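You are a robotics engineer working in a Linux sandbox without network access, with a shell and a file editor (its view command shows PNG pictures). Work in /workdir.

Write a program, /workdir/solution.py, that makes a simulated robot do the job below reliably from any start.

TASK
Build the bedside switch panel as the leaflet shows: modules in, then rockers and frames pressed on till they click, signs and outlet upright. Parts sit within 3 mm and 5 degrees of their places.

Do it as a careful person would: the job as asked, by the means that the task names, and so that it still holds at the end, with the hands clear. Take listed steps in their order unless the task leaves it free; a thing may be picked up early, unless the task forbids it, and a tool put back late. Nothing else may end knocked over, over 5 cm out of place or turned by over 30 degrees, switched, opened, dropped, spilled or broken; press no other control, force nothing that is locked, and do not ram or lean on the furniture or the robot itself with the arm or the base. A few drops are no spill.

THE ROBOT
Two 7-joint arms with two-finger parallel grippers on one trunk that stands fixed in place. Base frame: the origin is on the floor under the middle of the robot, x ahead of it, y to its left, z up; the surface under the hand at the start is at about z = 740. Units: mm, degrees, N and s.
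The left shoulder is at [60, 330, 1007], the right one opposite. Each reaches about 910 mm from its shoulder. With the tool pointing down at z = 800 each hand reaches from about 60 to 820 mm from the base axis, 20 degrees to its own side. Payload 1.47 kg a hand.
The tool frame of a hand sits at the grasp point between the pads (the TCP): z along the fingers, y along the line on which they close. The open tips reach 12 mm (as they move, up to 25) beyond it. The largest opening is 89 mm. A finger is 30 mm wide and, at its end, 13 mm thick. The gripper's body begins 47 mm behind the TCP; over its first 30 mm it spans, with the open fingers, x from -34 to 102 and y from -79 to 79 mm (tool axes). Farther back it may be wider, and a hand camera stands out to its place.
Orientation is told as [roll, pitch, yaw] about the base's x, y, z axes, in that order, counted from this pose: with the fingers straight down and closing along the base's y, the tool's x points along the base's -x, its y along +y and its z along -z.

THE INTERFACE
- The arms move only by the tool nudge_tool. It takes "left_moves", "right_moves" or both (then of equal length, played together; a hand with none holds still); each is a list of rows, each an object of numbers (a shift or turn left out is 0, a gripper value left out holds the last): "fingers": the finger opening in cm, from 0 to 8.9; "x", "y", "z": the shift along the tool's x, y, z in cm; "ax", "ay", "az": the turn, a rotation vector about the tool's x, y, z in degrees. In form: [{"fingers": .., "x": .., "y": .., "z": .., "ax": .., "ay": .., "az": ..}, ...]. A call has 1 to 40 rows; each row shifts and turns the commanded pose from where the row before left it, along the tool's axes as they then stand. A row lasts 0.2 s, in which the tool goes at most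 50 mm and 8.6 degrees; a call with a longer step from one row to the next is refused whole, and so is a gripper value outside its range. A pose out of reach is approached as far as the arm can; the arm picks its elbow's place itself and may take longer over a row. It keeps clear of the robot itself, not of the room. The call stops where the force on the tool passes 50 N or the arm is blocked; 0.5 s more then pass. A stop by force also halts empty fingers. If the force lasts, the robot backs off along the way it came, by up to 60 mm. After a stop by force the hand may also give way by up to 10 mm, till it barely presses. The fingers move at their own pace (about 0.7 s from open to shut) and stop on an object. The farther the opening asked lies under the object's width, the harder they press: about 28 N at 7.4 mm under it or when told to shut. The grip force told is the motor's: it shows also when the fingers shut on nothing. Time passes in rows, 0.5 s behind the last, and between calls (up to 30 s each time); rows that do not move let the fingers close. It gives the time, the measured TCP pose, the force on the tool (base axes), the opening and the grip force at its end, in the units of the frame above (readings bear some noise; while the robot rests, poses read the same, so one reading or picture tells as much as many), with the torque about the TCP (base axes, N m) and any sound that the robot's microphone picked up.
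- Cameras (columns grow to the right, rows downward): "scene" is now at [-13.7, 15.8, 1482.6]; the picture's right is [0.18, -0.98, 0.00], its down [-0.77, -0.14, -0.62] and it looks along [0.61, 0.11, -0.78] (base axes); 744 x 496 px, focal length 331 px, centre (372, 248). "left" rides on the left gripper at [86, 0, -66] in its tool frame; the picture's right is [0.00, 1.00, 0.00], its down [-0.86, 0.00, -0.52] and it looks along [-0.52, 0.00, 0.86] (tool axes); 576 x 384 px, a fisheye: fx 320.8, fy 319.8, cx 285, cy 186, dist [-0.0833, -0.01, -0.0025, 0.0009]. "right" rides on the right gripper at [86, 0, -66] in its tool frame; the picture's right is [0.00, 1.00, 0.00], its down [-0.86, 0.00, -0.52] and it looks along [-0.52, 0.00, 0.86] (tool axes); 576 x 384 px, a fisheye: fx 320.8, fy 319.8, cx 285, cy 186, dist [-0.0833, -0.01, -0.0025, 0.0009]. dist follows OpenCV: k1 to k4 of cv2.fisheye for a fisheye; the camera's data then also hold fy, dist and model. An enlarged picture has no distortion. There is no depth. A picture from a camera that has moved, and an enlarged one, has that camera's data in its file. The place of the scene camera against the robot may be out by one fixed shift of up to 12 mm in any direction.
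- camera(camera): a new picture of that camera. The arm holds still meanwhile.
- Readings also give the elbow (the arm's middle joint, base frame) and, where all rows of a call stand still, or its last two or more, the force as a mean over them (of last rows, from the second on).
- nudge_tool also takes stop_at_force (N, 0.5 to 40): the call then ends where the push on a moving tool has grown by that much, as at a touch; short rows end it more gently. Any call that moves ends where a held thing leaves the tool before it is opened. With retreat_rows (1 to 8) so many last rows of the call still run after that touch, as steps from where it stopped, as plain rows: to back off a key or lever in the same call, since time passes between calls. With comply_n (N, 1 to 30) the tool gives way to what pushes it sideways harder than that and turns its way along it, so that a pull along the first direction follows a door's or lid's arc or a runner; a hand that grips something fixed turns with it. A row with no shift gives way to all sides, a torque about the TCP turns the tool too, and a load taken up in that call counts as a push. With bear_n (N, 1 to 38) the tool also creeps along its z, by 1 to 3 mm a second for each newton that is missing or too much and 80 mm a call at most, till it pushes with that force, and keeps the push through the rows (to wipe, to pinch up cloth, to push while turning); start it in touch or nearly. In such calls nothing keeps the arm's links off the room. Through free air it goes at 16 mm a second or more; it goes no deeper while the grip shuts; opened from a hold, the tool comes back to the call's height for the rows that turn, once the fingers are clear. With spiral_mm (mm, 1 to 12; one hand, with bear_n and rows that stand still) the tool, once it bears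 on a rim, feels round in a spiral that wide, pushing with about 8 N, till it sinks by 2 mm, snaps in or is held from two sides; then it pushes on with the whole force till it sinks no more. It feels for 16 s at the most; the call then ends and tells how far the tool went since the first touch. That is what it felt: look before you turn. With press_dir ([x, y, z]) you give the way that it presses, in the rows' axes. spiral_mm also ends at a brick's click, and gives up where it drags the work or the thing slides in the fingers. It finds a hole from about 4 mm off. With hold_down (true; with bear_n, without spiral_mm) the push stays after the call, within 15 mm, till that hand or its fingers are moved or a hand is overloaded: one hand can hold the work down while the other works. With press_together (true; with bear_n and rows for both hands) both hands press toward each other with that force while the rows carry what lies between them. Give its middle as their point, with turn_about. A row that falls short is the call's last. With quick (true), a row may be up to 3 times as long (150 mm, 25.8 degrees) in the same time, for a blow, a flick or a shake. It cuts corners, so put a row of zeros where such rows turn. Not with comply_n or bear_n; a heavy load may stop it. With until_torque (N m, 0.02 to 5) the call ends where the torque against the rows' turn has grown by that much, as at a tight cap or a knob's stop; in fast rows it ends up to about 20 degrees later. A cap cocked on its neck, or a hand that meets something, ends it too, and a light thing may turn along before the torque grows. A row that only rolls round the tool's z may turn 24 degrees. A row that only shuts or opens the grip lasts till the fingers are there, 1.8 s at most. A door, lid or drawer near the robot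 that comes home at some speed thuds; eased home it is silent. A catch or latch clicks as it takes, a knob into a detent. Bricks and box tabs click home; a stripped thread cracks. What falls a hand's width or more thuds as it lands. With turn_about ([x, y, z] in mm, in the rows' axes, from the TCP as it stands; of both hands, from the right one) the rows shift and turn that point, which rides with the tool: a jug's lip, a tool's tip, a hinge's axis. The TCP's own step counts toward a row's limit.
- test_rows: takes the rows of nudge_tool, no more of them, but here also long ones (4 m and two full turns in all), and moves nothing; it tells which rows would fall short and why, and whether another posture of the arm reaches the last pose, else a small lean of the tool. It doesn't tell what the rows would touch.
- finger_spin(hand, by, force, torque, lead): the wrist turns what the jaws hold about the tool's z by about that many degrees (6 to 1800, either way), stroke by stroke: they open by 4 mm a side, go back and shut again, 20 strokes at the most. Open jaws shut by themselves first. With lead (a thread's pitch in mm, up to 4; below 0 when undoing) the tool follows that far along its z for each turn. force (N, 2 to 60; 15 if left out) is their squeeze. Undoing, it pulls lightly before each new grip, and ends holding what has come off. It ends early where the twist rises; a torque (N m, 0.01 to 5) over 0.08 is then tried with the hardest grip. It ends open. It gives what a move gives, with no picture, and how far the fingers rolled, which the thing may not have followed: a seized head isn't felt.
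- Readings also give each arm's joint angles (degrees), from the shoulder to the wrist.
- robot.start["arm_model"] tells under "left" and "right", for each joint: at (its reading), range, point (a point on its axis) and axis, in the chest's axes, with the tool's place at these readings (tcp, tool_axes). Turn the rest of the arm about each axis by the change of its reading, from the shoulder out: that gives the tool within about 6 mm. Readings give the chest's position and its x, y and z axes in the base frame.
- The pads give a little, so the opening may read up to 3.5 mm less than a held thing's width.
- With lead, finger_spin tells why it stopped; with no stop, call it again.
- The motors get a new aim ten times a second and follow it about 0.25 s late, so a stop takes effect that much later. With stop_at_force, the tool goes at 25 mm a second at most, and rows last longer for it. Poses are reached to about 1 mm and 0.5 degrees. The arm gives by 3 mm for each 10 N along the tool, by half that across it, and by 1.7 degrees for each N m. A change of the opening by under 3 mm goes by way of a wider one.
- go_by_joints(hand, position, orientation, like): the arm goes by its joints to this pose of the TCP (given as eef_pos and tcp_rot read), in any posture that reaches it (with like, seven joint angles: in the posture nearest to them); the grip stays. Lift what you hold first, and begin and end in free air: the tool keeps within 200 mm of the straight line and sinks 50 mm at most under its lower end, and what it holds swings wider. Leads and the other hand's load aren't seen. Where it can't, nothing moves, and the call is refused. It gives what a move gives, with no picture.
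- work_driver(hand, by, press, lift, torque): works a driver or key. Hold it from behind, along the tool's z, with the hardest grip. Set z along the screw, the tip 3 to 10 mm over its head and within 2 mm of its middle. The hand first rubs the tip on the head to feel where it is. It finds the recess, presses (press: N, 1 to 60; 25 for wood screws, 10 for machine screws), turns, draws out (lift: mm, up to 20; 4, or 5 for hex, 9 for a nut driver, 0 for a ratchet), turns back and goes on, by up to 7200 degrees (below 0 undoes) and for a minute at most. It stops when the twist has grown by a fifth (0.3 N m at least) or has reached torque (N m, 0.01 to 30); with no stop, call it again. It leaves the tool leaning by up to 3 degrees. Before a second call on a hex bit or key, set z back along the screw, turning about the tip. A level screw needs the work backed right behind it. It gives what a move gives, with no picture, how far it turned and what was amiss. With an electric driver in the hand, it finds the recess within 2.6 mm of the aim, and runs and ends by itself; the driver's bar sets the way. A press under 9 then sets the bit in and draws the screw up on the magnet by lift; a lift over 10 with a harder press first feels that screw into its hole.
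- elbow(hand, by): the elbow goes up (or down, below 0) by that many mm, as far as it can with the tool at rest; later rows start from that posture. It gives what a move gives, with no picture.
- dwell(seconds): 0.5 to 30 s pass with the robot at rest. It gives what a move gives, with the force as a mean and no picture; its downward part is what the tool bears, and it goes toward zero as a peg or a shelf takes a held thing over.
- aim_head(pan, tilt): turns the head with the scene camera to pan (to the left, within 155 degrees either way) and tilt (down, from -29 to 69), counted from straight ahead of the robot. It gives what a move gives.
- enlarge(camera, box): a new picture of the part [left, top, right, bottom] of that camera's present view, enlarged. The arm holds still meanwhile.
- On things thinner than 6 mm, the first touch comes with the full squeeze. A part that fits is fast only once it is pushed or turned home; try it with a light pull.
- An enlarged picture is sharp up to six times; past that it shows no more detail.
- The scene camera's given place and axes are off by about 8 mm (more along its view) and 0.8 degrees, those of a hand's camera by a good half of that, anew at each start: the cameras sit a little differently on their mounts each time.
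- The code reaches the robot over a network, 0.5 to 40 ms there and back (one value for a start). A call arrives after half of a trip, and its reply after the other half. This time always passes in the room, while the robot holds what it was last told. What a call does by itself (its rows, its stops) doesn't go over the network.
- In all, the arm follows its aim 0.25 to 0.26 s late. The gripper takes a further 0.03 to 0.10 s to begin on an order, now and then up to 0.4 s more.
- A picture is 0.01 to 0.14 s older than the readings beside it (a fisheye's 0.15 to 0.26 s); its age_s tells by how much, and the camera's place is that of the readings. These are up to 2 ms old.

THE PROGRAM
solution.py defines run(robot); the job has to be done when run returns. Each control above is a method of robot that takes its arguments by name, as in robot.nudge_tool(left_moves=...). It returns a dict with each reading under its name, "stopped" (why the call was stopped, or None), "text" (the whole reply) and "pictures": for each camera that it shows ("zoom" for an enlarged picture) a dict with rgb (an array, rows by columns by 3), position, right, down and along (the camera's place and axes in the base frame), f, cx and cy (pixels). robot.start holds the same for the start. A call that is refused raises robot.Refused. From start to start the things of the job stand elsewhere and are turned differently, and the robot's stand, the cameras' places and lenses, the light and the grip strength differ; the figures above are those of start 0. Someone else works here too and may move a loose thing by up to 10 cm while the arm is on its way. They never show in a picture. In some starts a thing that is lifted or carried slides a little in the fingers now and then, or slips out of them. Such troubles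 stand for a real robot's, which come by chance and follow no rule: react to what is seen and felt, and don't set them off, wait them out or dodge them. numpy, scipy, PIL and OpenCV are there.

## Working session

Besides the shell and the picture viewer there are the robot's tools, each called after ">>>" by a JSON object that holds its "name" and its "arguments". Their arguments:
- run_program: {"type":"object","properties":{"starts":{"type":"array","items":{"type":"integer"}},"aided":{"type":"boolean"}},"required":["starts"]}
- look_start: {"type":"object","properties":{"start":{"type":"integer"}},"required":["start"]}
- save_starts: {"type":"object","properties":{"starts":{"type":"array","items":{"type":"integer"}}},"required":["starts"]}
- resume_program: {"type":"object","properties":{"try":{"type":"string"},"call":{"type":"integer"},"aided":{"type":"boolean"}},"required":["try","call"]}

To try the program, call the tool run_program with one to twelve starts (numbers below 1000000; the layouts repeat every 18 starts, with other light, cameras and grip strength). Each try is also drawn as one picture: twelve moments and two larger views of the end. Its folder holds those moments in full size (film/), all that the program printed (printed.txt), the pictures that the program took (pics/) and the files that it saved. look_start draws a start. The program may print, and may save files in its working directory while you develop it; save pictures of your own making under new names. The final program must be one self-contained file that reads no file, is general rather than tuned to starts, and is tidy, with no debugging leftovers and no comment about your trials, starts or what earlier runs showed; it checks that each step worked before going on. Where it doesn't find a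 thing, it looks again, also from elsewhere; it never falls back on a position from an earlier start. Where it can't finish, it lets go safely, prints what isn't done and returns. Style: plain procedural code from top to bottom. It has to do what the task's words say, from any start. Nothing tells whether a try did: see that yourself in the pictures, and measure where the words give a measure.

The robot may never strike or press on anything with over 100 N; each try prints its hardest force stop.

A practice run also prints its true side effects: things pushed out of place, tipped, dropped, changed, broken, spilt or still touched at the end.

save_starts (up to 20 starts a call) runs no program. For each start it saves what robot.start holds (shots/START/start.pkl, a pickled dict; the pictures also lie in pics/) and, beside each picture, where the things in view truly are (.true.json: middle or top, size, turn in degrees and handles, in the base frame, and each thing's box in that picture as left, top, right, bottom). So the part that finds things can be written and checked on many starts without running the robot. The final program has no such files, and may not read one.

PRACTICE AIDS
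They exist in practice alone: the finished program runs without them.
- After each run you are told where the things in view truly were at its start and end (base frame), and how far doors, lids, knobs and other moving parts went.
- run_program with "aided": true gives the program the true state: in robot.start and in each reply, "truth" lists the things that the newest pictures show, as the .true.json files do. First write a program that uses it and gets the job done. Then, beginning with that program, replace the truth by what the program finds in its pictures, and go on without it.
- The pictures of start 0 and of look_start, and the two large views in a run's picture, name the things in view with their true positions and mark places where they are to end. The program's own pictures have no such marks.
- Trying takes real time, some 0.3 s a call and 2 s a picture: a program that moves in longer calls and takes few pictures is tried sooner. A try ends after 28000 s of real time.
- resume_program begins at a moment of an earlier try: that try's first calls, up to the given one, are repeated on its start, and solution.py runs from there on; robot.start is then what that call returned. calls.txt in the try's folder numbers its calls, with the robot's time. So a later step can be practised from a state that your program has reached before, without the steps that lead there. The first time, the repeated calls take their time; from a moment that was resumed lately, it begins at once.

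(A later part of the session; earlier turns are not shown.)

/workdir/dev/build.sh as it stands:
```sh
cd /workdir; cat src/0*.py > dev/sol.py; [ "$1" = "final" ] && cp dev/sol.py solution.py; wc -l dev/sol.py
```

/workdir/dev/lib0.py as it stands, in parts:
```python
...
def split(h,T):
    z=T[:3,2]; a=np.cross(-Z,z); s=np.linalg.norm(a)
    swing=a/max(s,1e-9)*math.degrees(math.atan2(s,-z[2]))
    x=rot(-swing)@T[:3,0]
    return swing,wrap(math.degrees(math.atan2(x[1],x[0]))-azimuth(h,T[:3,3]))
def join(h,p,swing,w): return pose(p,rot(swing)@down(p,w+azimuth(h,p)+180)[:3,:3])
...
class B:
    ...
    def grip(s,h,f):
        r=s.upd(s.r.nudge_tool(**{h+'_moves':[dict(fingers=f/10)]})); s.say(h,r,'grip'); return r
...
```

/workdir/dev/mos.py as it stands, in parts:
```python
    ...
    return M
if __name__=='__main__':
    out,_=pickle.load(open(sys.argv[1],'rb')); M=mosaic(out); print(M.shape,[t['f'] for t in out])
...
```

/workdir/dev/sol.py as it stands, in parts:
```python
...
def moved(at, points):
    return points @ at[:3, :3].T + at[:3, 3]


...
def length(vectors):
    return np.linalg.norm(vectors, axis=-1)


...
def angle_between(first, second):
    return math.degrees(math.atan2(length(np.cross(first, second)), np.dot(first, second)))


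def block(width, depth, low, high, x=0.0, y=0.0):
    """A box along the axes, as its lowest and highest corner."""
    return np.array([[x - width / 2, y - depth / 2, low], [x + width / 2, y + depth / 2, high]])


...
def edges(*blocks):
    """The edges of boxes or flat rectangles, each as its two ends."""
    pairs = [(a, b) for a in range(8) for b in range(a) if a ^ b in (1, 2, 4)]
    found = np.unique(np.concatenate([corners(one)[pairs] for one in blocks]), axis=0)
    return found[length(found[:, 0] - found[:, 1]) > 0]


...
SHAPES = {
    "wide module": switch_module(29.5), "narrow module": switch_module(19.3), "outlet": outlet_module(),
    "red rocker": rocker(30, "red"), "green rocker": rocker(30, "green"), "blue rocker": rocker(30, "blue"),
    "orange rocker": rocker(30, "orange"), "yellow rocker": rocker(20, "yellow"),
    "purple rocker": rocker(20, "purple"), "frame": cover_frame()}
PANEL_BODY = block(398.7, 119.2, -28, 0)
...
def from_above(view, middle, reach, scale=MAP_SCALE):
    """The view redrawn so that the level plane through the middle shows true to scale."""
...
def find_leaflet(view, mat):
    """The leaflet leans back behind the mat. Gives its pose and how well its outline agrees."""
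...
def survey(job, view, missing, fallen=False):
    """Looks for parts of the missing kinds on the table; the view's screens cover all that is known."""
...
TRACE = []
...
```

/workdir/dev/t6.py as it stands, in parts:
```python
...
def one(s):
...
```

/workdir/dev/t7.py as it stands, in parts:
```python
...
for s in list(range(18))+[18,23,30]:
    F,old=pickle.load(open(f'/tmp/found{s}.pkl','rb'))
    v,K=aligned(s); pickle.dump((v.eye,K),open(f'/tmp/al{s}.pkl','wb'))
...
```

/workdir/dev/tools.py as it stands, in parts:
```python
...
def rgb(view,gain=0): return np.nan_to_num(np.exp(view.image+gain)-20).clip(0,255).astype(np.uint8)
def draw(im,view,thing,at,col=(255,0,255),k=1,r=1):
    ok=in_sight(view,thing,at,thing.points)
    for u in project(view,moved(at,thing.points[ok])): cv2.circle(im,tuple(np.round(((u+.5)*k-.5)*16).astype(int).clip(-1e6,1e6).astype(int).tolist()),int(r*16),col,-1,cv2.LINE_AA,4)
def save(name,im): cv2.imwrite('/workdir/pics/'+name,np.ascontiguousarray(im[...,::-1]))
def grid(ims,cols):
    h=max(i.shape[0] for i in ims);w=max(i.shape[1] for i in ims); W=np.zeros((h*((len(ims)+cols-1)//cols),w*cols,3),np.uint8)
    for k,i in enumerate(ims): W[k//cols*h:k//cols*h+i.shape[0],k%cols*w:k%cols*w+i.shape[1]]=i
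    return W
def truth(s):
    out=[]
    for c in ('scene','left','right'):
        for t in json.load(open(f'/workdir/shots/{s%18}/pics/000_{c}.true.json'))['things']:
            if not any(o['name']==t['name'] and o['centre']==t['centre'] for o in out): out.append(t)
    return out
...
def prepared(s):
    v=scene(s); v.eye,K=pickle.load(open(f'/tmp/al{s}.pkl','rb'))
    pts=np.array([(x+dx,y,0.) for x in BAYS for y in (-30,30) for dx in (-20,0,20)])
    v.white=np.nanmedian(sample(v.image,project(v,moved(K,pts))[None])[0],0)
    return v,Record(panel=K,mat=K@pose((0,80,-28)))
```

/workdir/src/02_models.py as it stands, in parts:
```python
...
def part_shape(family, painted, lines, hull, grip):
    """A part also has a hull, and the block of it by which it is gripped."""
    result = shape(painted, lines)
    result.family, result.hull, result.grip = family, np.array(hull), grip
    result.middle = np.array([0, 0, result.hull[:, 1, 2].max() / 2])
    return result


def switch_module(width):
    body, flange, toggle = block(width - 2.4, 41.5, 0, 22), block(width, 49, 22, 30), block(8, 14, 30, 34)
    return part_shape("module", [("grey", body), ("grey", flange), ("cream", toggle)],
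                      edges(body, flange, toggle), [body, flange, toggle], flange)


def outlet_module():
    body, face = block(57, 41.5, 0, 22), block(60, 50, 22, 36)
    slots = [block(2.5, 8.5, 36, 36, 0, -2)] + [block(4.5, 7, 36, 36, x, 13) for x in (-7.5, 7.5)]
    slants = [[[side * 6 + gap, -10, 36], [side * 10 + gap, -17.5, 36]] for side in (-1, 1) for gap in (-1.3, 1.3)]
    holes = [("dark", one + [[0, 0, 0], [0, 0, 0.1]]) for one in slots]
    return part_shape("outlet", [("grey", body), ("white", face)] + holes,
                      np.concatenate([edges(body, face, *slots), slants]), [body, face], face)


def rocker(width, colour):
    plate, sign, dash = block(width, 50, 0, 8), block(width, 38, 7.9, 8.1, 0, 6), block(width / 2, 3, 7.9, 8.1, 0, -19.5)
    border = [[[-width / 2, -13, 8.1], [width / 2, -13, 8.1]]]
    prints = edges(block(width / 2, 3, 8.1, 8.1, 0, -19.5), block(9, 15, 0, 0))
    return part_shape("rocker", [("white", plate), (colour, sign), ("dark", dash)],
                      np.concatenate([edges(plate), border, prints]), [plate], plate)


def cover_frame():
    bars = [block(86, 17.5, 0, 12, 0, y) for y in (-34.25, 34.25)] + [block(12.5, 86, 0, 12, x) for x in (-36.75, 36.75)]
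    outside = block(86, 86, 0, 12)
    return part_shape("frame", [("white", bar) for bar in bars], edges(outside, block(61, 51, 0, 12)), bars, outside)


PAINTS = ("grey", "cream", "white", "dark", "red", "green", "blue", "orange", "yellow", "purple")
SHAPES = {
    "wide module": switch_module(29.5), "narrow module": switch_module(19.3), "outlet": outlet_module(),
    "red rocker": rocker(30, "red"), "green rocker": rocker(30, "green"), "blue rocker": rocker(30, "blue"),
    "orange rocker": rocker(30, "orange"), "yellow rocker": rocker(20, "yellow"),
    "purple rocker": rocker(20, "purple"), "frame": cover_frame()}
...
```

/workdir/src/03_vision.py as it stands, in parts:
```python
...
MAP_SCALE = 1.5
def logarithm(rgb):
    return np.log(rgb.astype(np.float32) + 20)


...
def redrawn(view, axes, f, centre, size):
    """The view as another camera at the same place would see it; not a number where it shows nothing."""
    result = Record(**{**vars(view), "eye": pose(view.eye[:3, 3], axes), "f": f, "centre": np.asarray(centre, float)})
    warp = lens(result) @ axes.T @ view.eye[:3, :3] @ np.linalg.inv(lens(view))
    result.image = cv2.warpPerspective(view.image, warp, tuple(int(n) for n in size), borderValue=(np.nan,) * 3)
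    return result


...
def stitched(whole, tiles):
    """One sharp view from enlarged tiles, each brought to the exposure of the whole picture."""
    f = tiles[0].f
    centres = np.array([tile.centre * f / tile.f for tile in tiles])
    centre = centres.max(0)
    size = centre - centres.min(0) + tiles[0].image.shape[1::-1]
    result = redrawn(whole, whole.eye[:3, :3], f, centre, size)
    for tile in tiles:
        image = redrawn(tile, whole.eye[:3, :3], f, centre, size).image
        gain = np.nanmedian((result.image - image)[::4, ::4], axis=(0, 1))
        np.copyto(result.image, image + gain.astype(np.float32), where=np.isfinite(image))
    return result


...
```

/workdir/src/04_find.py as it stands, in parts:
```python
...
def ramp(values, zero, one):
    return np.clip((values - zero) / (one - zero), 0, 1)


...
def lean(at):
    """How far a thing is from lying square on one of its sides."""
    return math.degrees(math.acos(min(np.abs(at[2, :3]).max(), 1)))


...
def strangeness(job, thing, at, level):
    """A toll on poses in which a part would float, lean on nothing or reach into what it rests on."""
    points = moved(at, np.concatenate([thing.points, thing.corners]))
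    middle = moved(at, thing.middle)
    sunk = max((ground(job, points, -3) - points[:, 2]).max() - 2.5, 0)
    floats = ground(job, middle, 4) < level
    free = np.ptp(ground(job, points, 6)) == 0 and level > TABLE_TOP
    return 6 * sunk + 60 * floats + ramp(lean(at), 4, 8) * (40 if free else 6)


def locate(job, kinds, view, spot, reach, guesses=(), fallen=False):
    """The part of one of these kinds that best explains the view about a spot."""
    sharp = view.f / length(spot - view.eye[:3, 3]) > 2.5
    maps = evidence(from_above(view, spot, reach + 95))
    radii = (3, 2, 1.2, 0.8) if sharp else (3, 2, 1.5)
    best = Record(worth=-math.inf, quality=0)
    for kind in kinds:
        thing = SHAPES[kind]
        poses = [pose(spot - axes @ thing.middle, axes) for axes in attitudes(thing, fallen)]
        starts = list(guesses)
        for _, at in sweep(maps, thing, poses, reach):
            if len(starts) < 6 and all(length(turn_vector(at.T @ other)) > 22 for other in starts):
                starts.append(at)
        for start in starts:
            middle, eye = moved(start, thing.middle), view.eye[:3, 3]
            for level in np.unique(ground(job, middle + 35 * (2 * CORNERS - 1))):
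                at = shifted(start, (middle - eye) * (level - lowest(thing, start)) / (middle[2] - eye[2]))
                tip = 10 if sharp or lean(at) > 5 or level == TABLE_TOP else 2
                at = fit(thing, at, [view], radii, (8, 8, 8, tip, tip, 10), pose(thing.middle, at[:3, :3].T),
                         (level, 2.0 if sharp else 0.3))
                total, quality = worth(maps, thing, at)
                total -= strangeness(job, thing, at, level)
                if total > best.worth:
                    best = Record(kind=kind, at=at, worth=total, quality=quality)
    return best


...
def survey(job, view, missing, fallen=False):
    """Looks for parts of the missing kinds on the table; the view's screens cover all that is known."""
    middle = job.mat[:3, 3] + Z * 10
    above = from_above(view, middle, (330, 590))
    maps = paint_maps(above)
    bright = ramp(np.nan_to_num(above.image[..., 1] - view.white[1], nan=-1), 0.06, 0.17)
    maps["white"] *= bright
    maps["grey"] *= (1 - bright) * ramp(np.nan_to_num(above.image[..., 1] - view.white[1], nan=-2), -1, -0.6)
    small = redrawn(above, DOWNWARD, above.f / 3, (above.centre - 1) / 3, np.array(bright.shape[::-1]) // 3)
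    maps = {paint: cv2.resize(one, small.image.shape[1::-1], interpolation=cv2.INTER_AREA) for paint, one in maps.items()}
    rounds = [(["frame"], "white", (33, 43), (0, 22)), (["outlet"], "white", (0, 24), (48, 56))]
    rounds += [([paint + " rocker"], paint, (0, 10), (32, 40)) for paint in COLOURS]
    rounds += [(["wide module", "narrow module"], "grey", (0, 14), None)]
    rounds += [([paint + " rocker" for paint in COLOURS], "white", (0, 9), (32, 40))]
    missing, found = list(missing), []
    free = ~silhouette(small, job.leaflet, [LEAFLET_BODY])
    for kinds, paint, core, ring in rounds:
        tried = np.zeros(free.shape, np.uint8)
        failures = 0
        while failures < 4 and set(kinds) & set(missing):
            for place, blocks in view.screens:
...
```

```bash
cd /workdir; python3 - <<'E'
s=open('src/02_models.py').read()
s=s.replace("block(width - 2.4, 41.5, 0, 22), block(width, 49, 22, 30), block(8, 14, 30, 34)","block(width - 2.6, 41.4, 0, 22.2), block(width, 48.8, 22.2, 29.8), block(8, 13.5, 29.8, 34)")
s=s.replace("block(57, 41.5, 0, 22), block(60, 50, 22, 36)","block(56.7, 41.4, 0, 22.3), block(59.9, 50, 22.3, 36)")
s=s.replace("switch_module(29.5)","switch_module(29.2)").replace("switch_module(19.3)","switch_module(19.2)").replace("rocker(30,","rocker(29.5,").replace("rocker(20,","rocker(19.5,").replace("-19.5)","-19.1)")
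s=s.replace("block(width, 50, 0, 8), block(width, 38, 7.9, 8.1, 0, 6), block(width / 2, 3, 7.9, 8.1, 0, -19.1)","block(width, 50, 0, 7.9), block(width, 38, 7.8, 8, 0, 6), block(width / 2, 3, 7.8, 8, 0, -19.1)").replace("8.1","8")
a=s.index("    bars = ["); b=s.index("PAINTS =")
s=s[:a]+'''    bars = [block(85.8, 17.15, 0, 12, 0, y) for y in (-34.325, 34.325)]
    bars += [block(12.2, 51.5, 0, 12, x) for x in (-36.8, 36.8)]
    outside = block(85.8, 85.8, 0, 12)
    return part_shape("frame", [("white", bar) for bar in bars], edges(outside, block(61.4, 51.5, 0, 12)), bars, outside)


'''+s[b:]
open('src/02_models.py','w').write(s)
s=open('src/03_vision.py').read()
s=s.replace('''        gain = np.nanmedian((result.image - image)[::4, ::4], axis=(0, 1))
        np.copyto(result.image, image + gain.astype(np.float32), where=np.isfinite(image))
''','''        own, wanted = (np.exp(one[::4, ::4, 1]) - 20 for one in (image, result.image))
        lit = (own > 40) & (own < 245) & (wanted > 0)
        gain = float(np.median(wanted[lit] / own[lit])) if lit.any() else 1.0
        np.copyto(result.image, logarithm((np.exp(image) - 20) * gain), where=np.isfinite(image))
''')
open('src/03_vision.py','w').write(s)
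s=open('src/04_find.py').read()
s=s.replace('''    small = redrawn(''','''    crests = cv2.Canny(np.uint8(np.nan_to_num(above.image - 3).clip(0, 2.55) * 100), 20, 50)
    busy = ramp(cv2.blur(crests / np.float32(255), (67, 67)) * MAP_SCALE, 0.03, 0.06)
    small = redrawn(''').replace("cv2.resize(one, small","cv2.resize(one * busy, small").replace('"grey", (0, 14), None)','"grey", (0, 14), (40, 48))')
s=s.replace("return 6 * sunk + 60 * floats + ramp(lean(at), 4, 8) * (40 if free else 6)","return min(0.04 * sunk + 0.3 * floats + ramp(lean(at), 4, 8) * (0.25 if free else 0.04), 0.8)").replace("total -= strangeness","total -= abs(total) * strangeness")
open('src/04_find.py','w').write(s)
E
sh dev/build.sh; cd dev; OMP_NUM_THREADS=1 OPENBLAS_NUM_THREADS=1 python3 t6.py | cut -c1-330
```

```text
596 dev/sol.py
0 n=19 16s minq [0.43, 0.52] rej 1 0.03 purple rocker e[ 1.  2. -4.] t22/0
1 n=19 16s minq [0.5, 0.51] rej 0 0 MISS wide rocker [725.0, 8.0] t20
2 n=18 20s minq [0.42, 0.48] rej 4 0.2 MISS narrow switch module [418.0, 92.0] t0; outlet e[-3.  2.  1.] t8/11
3 n=18 19s minq [0.47, 0.51] rej 4 0.31 MISS wide switch module [689.0, -60.0] t0
4 n=19 19s minq [0.44, 0.53] rej 3 0.24 purple rocker e[-5.  2.  3.] t11/15
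5 n=19 19s minq [0.47, 0.48] rej 3 0.36 purple rocker e[-7.  3.  9.] t3/0
6 n=19 18s minq [0.4, 0.41] rej 2 0.46 orange rocker e[10.  1. -9.] t39/0
7 n=19 19s minq [0.5, 0.51] rej 3 0.36 narrow module e[-10.  -6.  10.] t1/0; MISS narrow rocker [674.0, -191.0] t21
8 n=18 21s minq [0.5, 0.58] rej 10 0.38 MISS wide rocker [521.0, -306.0] t20
9 n=18 20s minq [0.42, 0.45] rej 8 0.36 MISS narrow rocker [635.0, -139.0] t0; purple rocker e[ 0.  0. -2.] t8/0
10 n=19 18s minq [0.47, 0.52] rej 1 0.12 yellow rocker e[ 1.  0. -2.] t9/0
11 n=16 21s minq [0.48, 0.52] rej 11 0.39 MISS wide switch module [758.0, 14.0] t87; MISS narrow switch module [738.0, 466.0] t17; MISS narrow rocker [731.0, 342.0] t38
12 n=19 20s minq [0.44, 0.44] rej 6 0.09 MISS wide rocker [776.0, -85.0] t18
13 n=18 20s minq [0.44, 0.49] rej 4 0.36 MISS narrow switch module [582.0, 199.0] t0
14 n=19 18s minq [0.59, 0.62] rej 1 0.05 
15 n=17 21s minq [0.5, 0.53] rej 5 0.39 MISS wide switch module [692.0, 358.0] t0; narrow module! e[-12.  -1.   5.] t86/87; MISS narrow switch module [688.0, 464.0] t17
16 n=18 20s minq [0.45, 0.5] rej 4 0.27 MISS narrow switch module [295.0, -114.0] t0
17 n=19 17s minq [0.49, 0.52] rej 0 0 yellow rocker e[ 1.  1. -3.] t17/0
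18 n=19 21s minq [0.51, 0.53] rej 3 0.29 
23 n=18 19s minq [0.52, 0.52] rej 4 0.43 MISS narrow switch module [545.0, 175.0] t0; purple rocker e[ 1. -0. -2.] t11/0
30 n=19 16s minq [0.46, 0.55] rej 5 0.16 MISS wide rocker [776.0, -85.0] t18
```

```bash
cd /workdir; cat > dev/t6.py <<'E'
from tools import *
import sol
cv2.setNumThreads(1)
ALL=['wide module']*4+['narrow module']*3+['outlet']+[c+' rocker' for c in 'red green blue orange yellow yellow purple'.split()]+['frame']*4
def one(s):
    v,job=prepared(s)
    try: job.leaflet=pickle.load(open(f'/tmp/leaf{s}.pkl','rb'))
    except Exception: job.leaflet=find_leaflet(v,job.mat)[0]; pickle.dump(job.leaflet,open(f'/tmp/leaf{s}.pkl','wb'))
    v.screens=[(job.panel,[PANEL_BODY])]
    sol.TRACE.clear(); t=time.time(); F=survey(job,v,ALL); t=time.time()-t
    pickle.dump((F,job),open(f'/tmp/found{s}.pkl','wb'))
    T=truth(s); C=np.array([moved(p.at,SHAPES[p.kind].middle) for p in F]); TC=np.array([x['centre'] for x in T])
    D=TC[:,None]-C[None]; j=length(D).argmin(1); off=np.median(D[np.arange(len(T)),j],0)*[1,1,0]; D=D-off; j=length(D).argmin(1)
    msg=[]; ims=[]; v.screens=[]
    for i,x in enumerate(T):
        p=F[j[i]]; e=D[i,j[i]]; tilt=angle_between(p.at[:3,2],Z); w=SHAPES[p.kind].grip[1,0]*2
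        if length(e)>3.5 or abs(tilt-x['tilt'])>8 or abs(w-x['size'][0])>2:
            c=TC[i]-off; a=from_above(v,c,45,2.5); im=rgb(a); lab='none'
            near=[q for _,_,_,q in sol.TRACE if hasattr(q,'at') and length(moved(q.at,SHAPES[q.kind].middle)-c)<30]
            if near:
                q=max(near,key=lambda q:q.worth); draw(im,a,SHAPES[q.kind],q.at,r=.7); lab=f'{q.kind[:8]} q{q.quality:.2f} t{angle_between(q.at[:3,2],Z):.0f}'
            im=np.ascontiguousarray(np.rot90(im)); cv2.putText(im,f"{s} {x['name'][:6]} t{x['tilt']} e{length(e):.0f}",(2,12),0,.45,(0,255,255),1); cv2.putText(im,lab,(2,220),0,.45,(0,255,255),1); ims.append(im)
    rej=[round(float(p.quality),2) for k,_,_,p in sol.TRACE if not any(p is f for f in F)]
    a=from_above(v,job.mat[:3,3]+Z*10,(235,490),1); im=rgb(a)
    for p in F: draw(im,a,SHAPES[p.kind],p.at,r=.6)
    save(f'f{s}.png',np.rot90(im))
    return f"{s}:n={len(F)} {t:.0f}s q{min(p.quality for p in F):.2f} rej{len(rej)} {max(rej,default=0)} bad{len(ims)}",ims
if __name__=='__main__':
    from multiprocessing import Pool
    S=list(map(int,sys.argv[1:])) or list(range(18))+[18,23,30]
    R=list(Pool(2).imap(one,S)); print(' | '.join(r for r,_ in R)); ims=sum([i for _,i in R],[])
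    if ims: save('m.png',grid(ims,8))
E
cd dev; OMP_NUM_THREADS=1 OPENBLAS_NUM_THREADS=1 python3 t6.py
```

```text
0:n=19 15s q0.43 rej1 0.03 bad1 | 1:n=19 15s q0.50 rej0 0 bad1 | 2:n=18 20s q0.42 rej4 0.2 bad2 | 3:n=18 17s q0.47 rej4 0.31 bad1 | 4:n=19 17s q0.44 rej3 0.24 bad1 | 5:n=19 18s q0.47 rej3 0.36 bad1 | 6:n=19 16s q0.40 rej2 0.46 bad1 | 7:n=19 19s q0.50 rej3 0.36 bad2 | 8:n=18 18s q0.50 rej10 0.38 bad1 | 9:n=18 22s q0.42 rej8 0.36 bad1 | 10:n=19 14s q0.47 rej1 0.12 bad1 | 11:n=16 17s q0.48 rej11 0.39 bad3 | 12:n=19 16s q0.44 rej6 0.09 bad1 | 13:n=18 17s q0.44 rej4 0.36 bad1 | 14:n=19 12s q0.59 rej1 0.05 bad0 | 15:n=17 16s q0.50 rej5 0.39 bad3 | 16:n=18 14s q0.45 rej4 0.27 bad1 | 17:n=19 16s q0.49 rej0 0 bad1 | 18:n=19 21s q0.51 rej3 0.29 bad0 | 23:n=18 21s q0.52 rej4 0.43 bad2 | 30:n=19 15s q0.46 rej5 0.16 bad1
```

View /workdir/pics/m.png

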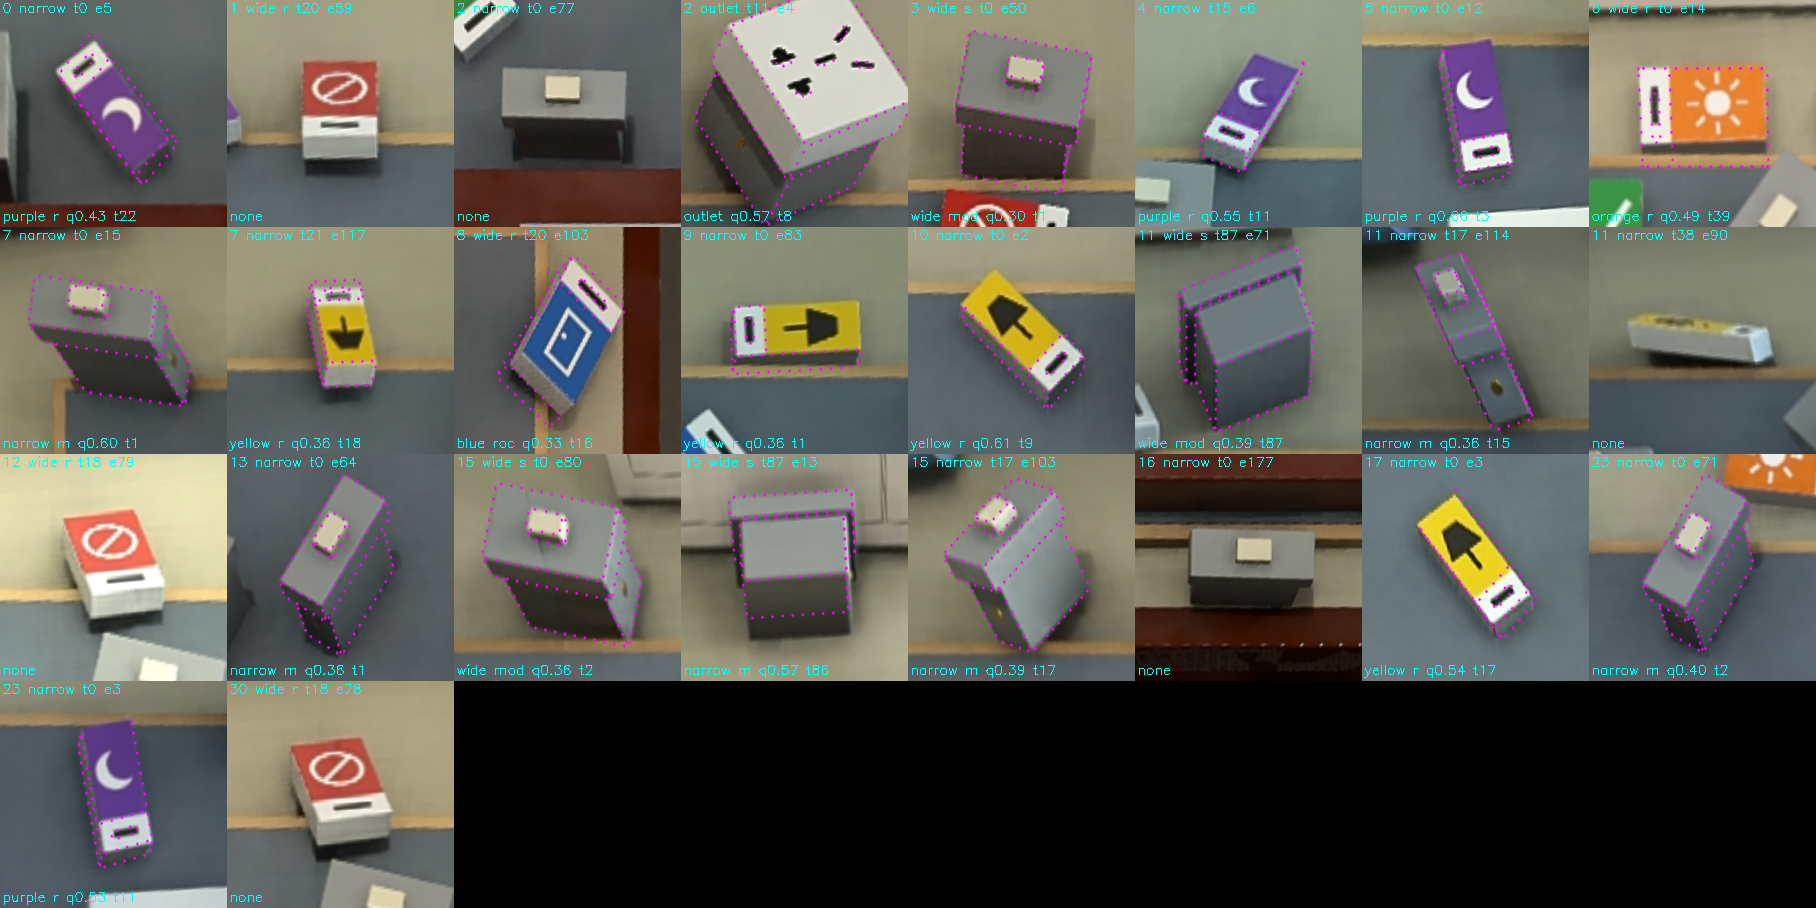

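```bash
cd /workdir; ls; cat src/01_head.py src/02_models.py
```

```text
dev
pics
runs
shots
solution.py
src
start0
"""Builds the bedside switch panel: modules in, then rockers, then frames pressed on.

The head camera finds the panel and the parts. The hand cameras, calibrated on the panel, measure
each part before it is gripped, in the fingers over its place, and again once it is in. A part
that leans, lies, is hemmed in or is out of one hand's reach is first put down on a free spot.

Units are mm, degrees, N and s; a pose is a 4 x 4 matrix. The axes of the panel and of each part
are: x to the right, y toward the upper edge, z out of the face.
"""
import itertools
import math
from types import SimpleNamespace as Record

import cv2
import numpy as np
from numpy.lib.stride_tricks import sliding_window_view
from scipy.optimize import least_squares
from scipy.spatial.transform import Rotation


# ---------------------------------------------------------------- geometry

X, Y, Z = np.eye(3)
CORNERS = np.array(list(itertools.product((0, 1), repeat=3)))


def turn(vector):
    return cv2.Rodrigues(np.radians(np.asarray(vector, float)))[0]


def turn_vector(axes):
    return Rotation.from_matrix(axes[:3, :3]).as_rotvec(degrees=True)


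def pose(place=(0, 0, 0), axes=np.eye(3)):
    result = np.eye(4)
    result[:3, :3], result[:3, 3] = axes[:3, :3], place
    return result


def inverse(at):
    return pose(-at[:3, :3].T @ at[:3, 3], at[:3, :3].T)


def moved(at, points):
    return points @ at[:3, :3].T + at[:3, 3]


def shifted(at, by):
    return pose(at[:3, 3] + by, at)


def length(vectors):
    return np.linalg.norm(vectors, axis=-1)


def wrapped(angle):
    return (angle + 180) % 360 - 180


def bearing(vector):
    return math.degrees(math.atan2(vector[1], vector[0]))


def angle_between(first, second):
    return math.degrees(math.atan2(length(np.cross(first, second)), np.dot(first, second)))


def block(width, depth, low, high, x=0.0, y=0.0):
    """A box along the axes, as its lowest and highest corner."""
    return np.array([[x - width / 2, y - depth / 2, low], [x + width / 2, y + depth / 2, high]])


def corners(blocks):
    return np.reshape(blocks, (-1, 2, 3))[:, CORNERS, [0, 1, 2]].reshape(-1, 3)


def edges(*blocks):
    """The edges of boxes or flat rectangles, each as its two ends."""
    pairs = [(a, b) for a in range(8) for b in range(a) if a ^ b in (1, 2, 4)]
    found = np.unique(np.concatenate([corners(one)[pairs] for one in blocks]), axis=0)
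    return found[length(found[:, 0] - found[:, 1]) > 0]


def hidden(points, eyes, blocks):
    """For each eye, which of the points lie behind one of the blocks."""
    rays = (np.asarray(eyes)[..., None, :] - points + 1e-6).astype(np.float32)
    result = np.zeros(rays.shape[:-1], bool)
    for low, high in blocks:
        first = (low + 0.02 - points).astype(np.float32) / rays
        second = (high - 0.02 - points).astype(np.float32) / rays
        enter, leave = np.minimum(first, second).max(-1), np.maximum(first, second).min(-1)
        result |= (enter < leave) & (leave > 0) & (enter < 1)
    return result


# ---------------------------------------------------------------- the things and the leaflet's plan

TABLE_TOP, MAT_TOP, PANEL_TOP = 740.0, 750.0, 778.0
BAYS = (-133.5, -44.5, 44.5, 133.5)


def shape(painted, lines, spacing=4.0):
    """A thing to look for: sample points along its lines and on the faces of its painted blocks."""
    points, ways, shares = [], [], []
    for start, end in lines:
        size = length(end - start)
        count = max(1, round(size / spacing))
        points += [start + (end - start) * (k + 0.5) / count for k in range(count)]
        ways += [(end - start) / size] * count
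        shares += [size / count] * count
    spots, facings, paints = [], [], []
    for paint, (low, high) in painted:
        for axis, side in itertools.product(range(3), (0, 1)) if paint else ():
            size = np.where(np.arange(3) == axis, 1, high - low)
            counts = np.ceil(size / (1.6 * spacing)).astype(int)
            if size.min() >= 1:
                grid = low + (np.indices(counts).reshape(3, -1).T + 0.5) / counts * size
                grid[:, axis] = (low, high)[side][axis]
                spots += list(grid)
                facings += [np.eye(3)[axis] * size.prod() / len(grid)] * len(grid)
                paints += [PAINTS.index(paint)] * len(grid)
    blocks = np.array([one for _, one in painted]).reshape(-1, 2, 3)
    return Record(blocks=blocks, corners=corners(blocks), points=np.array(points), ways=np.array(ways),
                  shares=np.array(shares), spots=np.reshape(spots, (-1, 3)),
                  facings=np.reshape(facings, (-1, 3)), paints=np.array(paints, int))


def part_shape(family, painted, lines, hull, grip):
    """A part also has a hull, and the block of it by which it is gripped."""
    result = shape(painted, lines)
    result.family, result.hull, result.grip = family, np.array(hull), grip
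    result.middle = np.array([0, 0, result.hull[:, 1, 2].max() / 2])
    return result


def switch_module(width):
    body, flange, toggle = block(width - 2.6, 41.4, 0, 22.2), block(width, 48.8, 22.2, 29.8), block(8, 13.5, 29.8, 34)
    return part_shape("module", [("grey", body), ("grey", flange), ("cream", toggle)],
                      edges(body, flange, toggle), [body, flange, toggle], flange)


def outlet_module():
    body, face = block(56.7, 41.4, 0, 22.3), block(59.9, 50, 22.3, 36)
    slots = [block(2.5, 8.5, 36, 36, 0, -2)] + [block(4.5, 7, 36, 36, x, 13) for x in (-7.5, 7.5)]
    slants = [[[side * 6 + gap, -10, 36], [side * 10 + gap, -17.5, 36]] for side in (-1, 1) for gap in (-1.3, 1.3)]
    holes = [("dark", one + [[0, 0, 0], [0, 0, 0.1]]) for one in slots]
    return part_shape("outlet", [("grey", body), ("white", face)] + holes,
                      np.concatenate([edges(body, face, *slots), slants]), [body, face], face)


def rocker(width, colour):
    plate, sign, dash = block(width, 50, 0, 7.9), block(width, 38, 7.8, 8, 0, 6), block(width / 2, 3, 7.8, 8, 0, -19.1)
    border = [[[-width / 2, -13, 8], [width / 2, -13, 8]]]
    prints = edges(block(width / 2, 3, 8, 8, 0, -19.1), block(9, 15, 0, 0))
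    return part_shape("rocker", [("white", plate), (colour, sign), ("dark", dash)],
                      np.concatenate([edges(plate), border, prints]), [plate], plate)


def cover_frame():
    bars = [block(85.8, 17.15, 0, 12, 0, y) for y in (-34.325, 34.325)]
    bars += [block(12.2, 51.5, 0, 12, x) for x in (-36.8, 36.8)]
    outside = block(85.8, 85.8, 0, 12)
    return part_shape("frame", [("white", bar) for bar in bars], edges(outside, block(61.4, 51.5, 0, 12)), bars, outside)


PAINTS = ("grey", "cream", "white", "dark", "red", "green", "blue", "orange", "yellow", "purple")
SHAPES = {
    "wide module": switch_module(29.2), "narrow module": switch_module(19.2), "outlet": outlet_module(),
    "red rocker": rocker(29.5, "red"), "green rocker": rocker(29.5, "green"), "blue rocker": rocker(29.5, "blue"),
    "orange rocker": rocker(29.5, "orange"), "yellow rocker": rocker(19.5, "yellow"),
    "purple rocker": rocker(19.5, "purple"), "frame": cover_frame()}

PANEL_BODY = block(398.7, 119.2, -28, 0)
RAILS = [block(72, 15.3, 0, 0, x, y) for x in BAYS for y in (-30.25, 30.25)]
LABEL = block(90, 11, 0, 0, 0, -51.8)
PANEL = shape([(None, PANEL_BODY)], edges(*RAILS, LABEL, block(398.7, 119.2, 0, 0)))
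MAT_BODY = block(778, 311, -10, 0)
MAT = shape([], edges(block(778, 311, 0, 0), block(768, 301, 0, 0)), 10)
LEAFLET_BODY, LEAFLET_LEAN = block(423, 302, -6, 0, 0, 151), 60
LEAFLET = shape([], edges(block(423, 302, 0, 0, 0, 151)), 8)
LEAFLET_FOOT = shape([], np.array([[[-211.5, 0, 0], [211.5, 0, 0]]] + [[[x, 0, 0], [x, 120, 0]] for x in (-211.5, 211.5)]))
```

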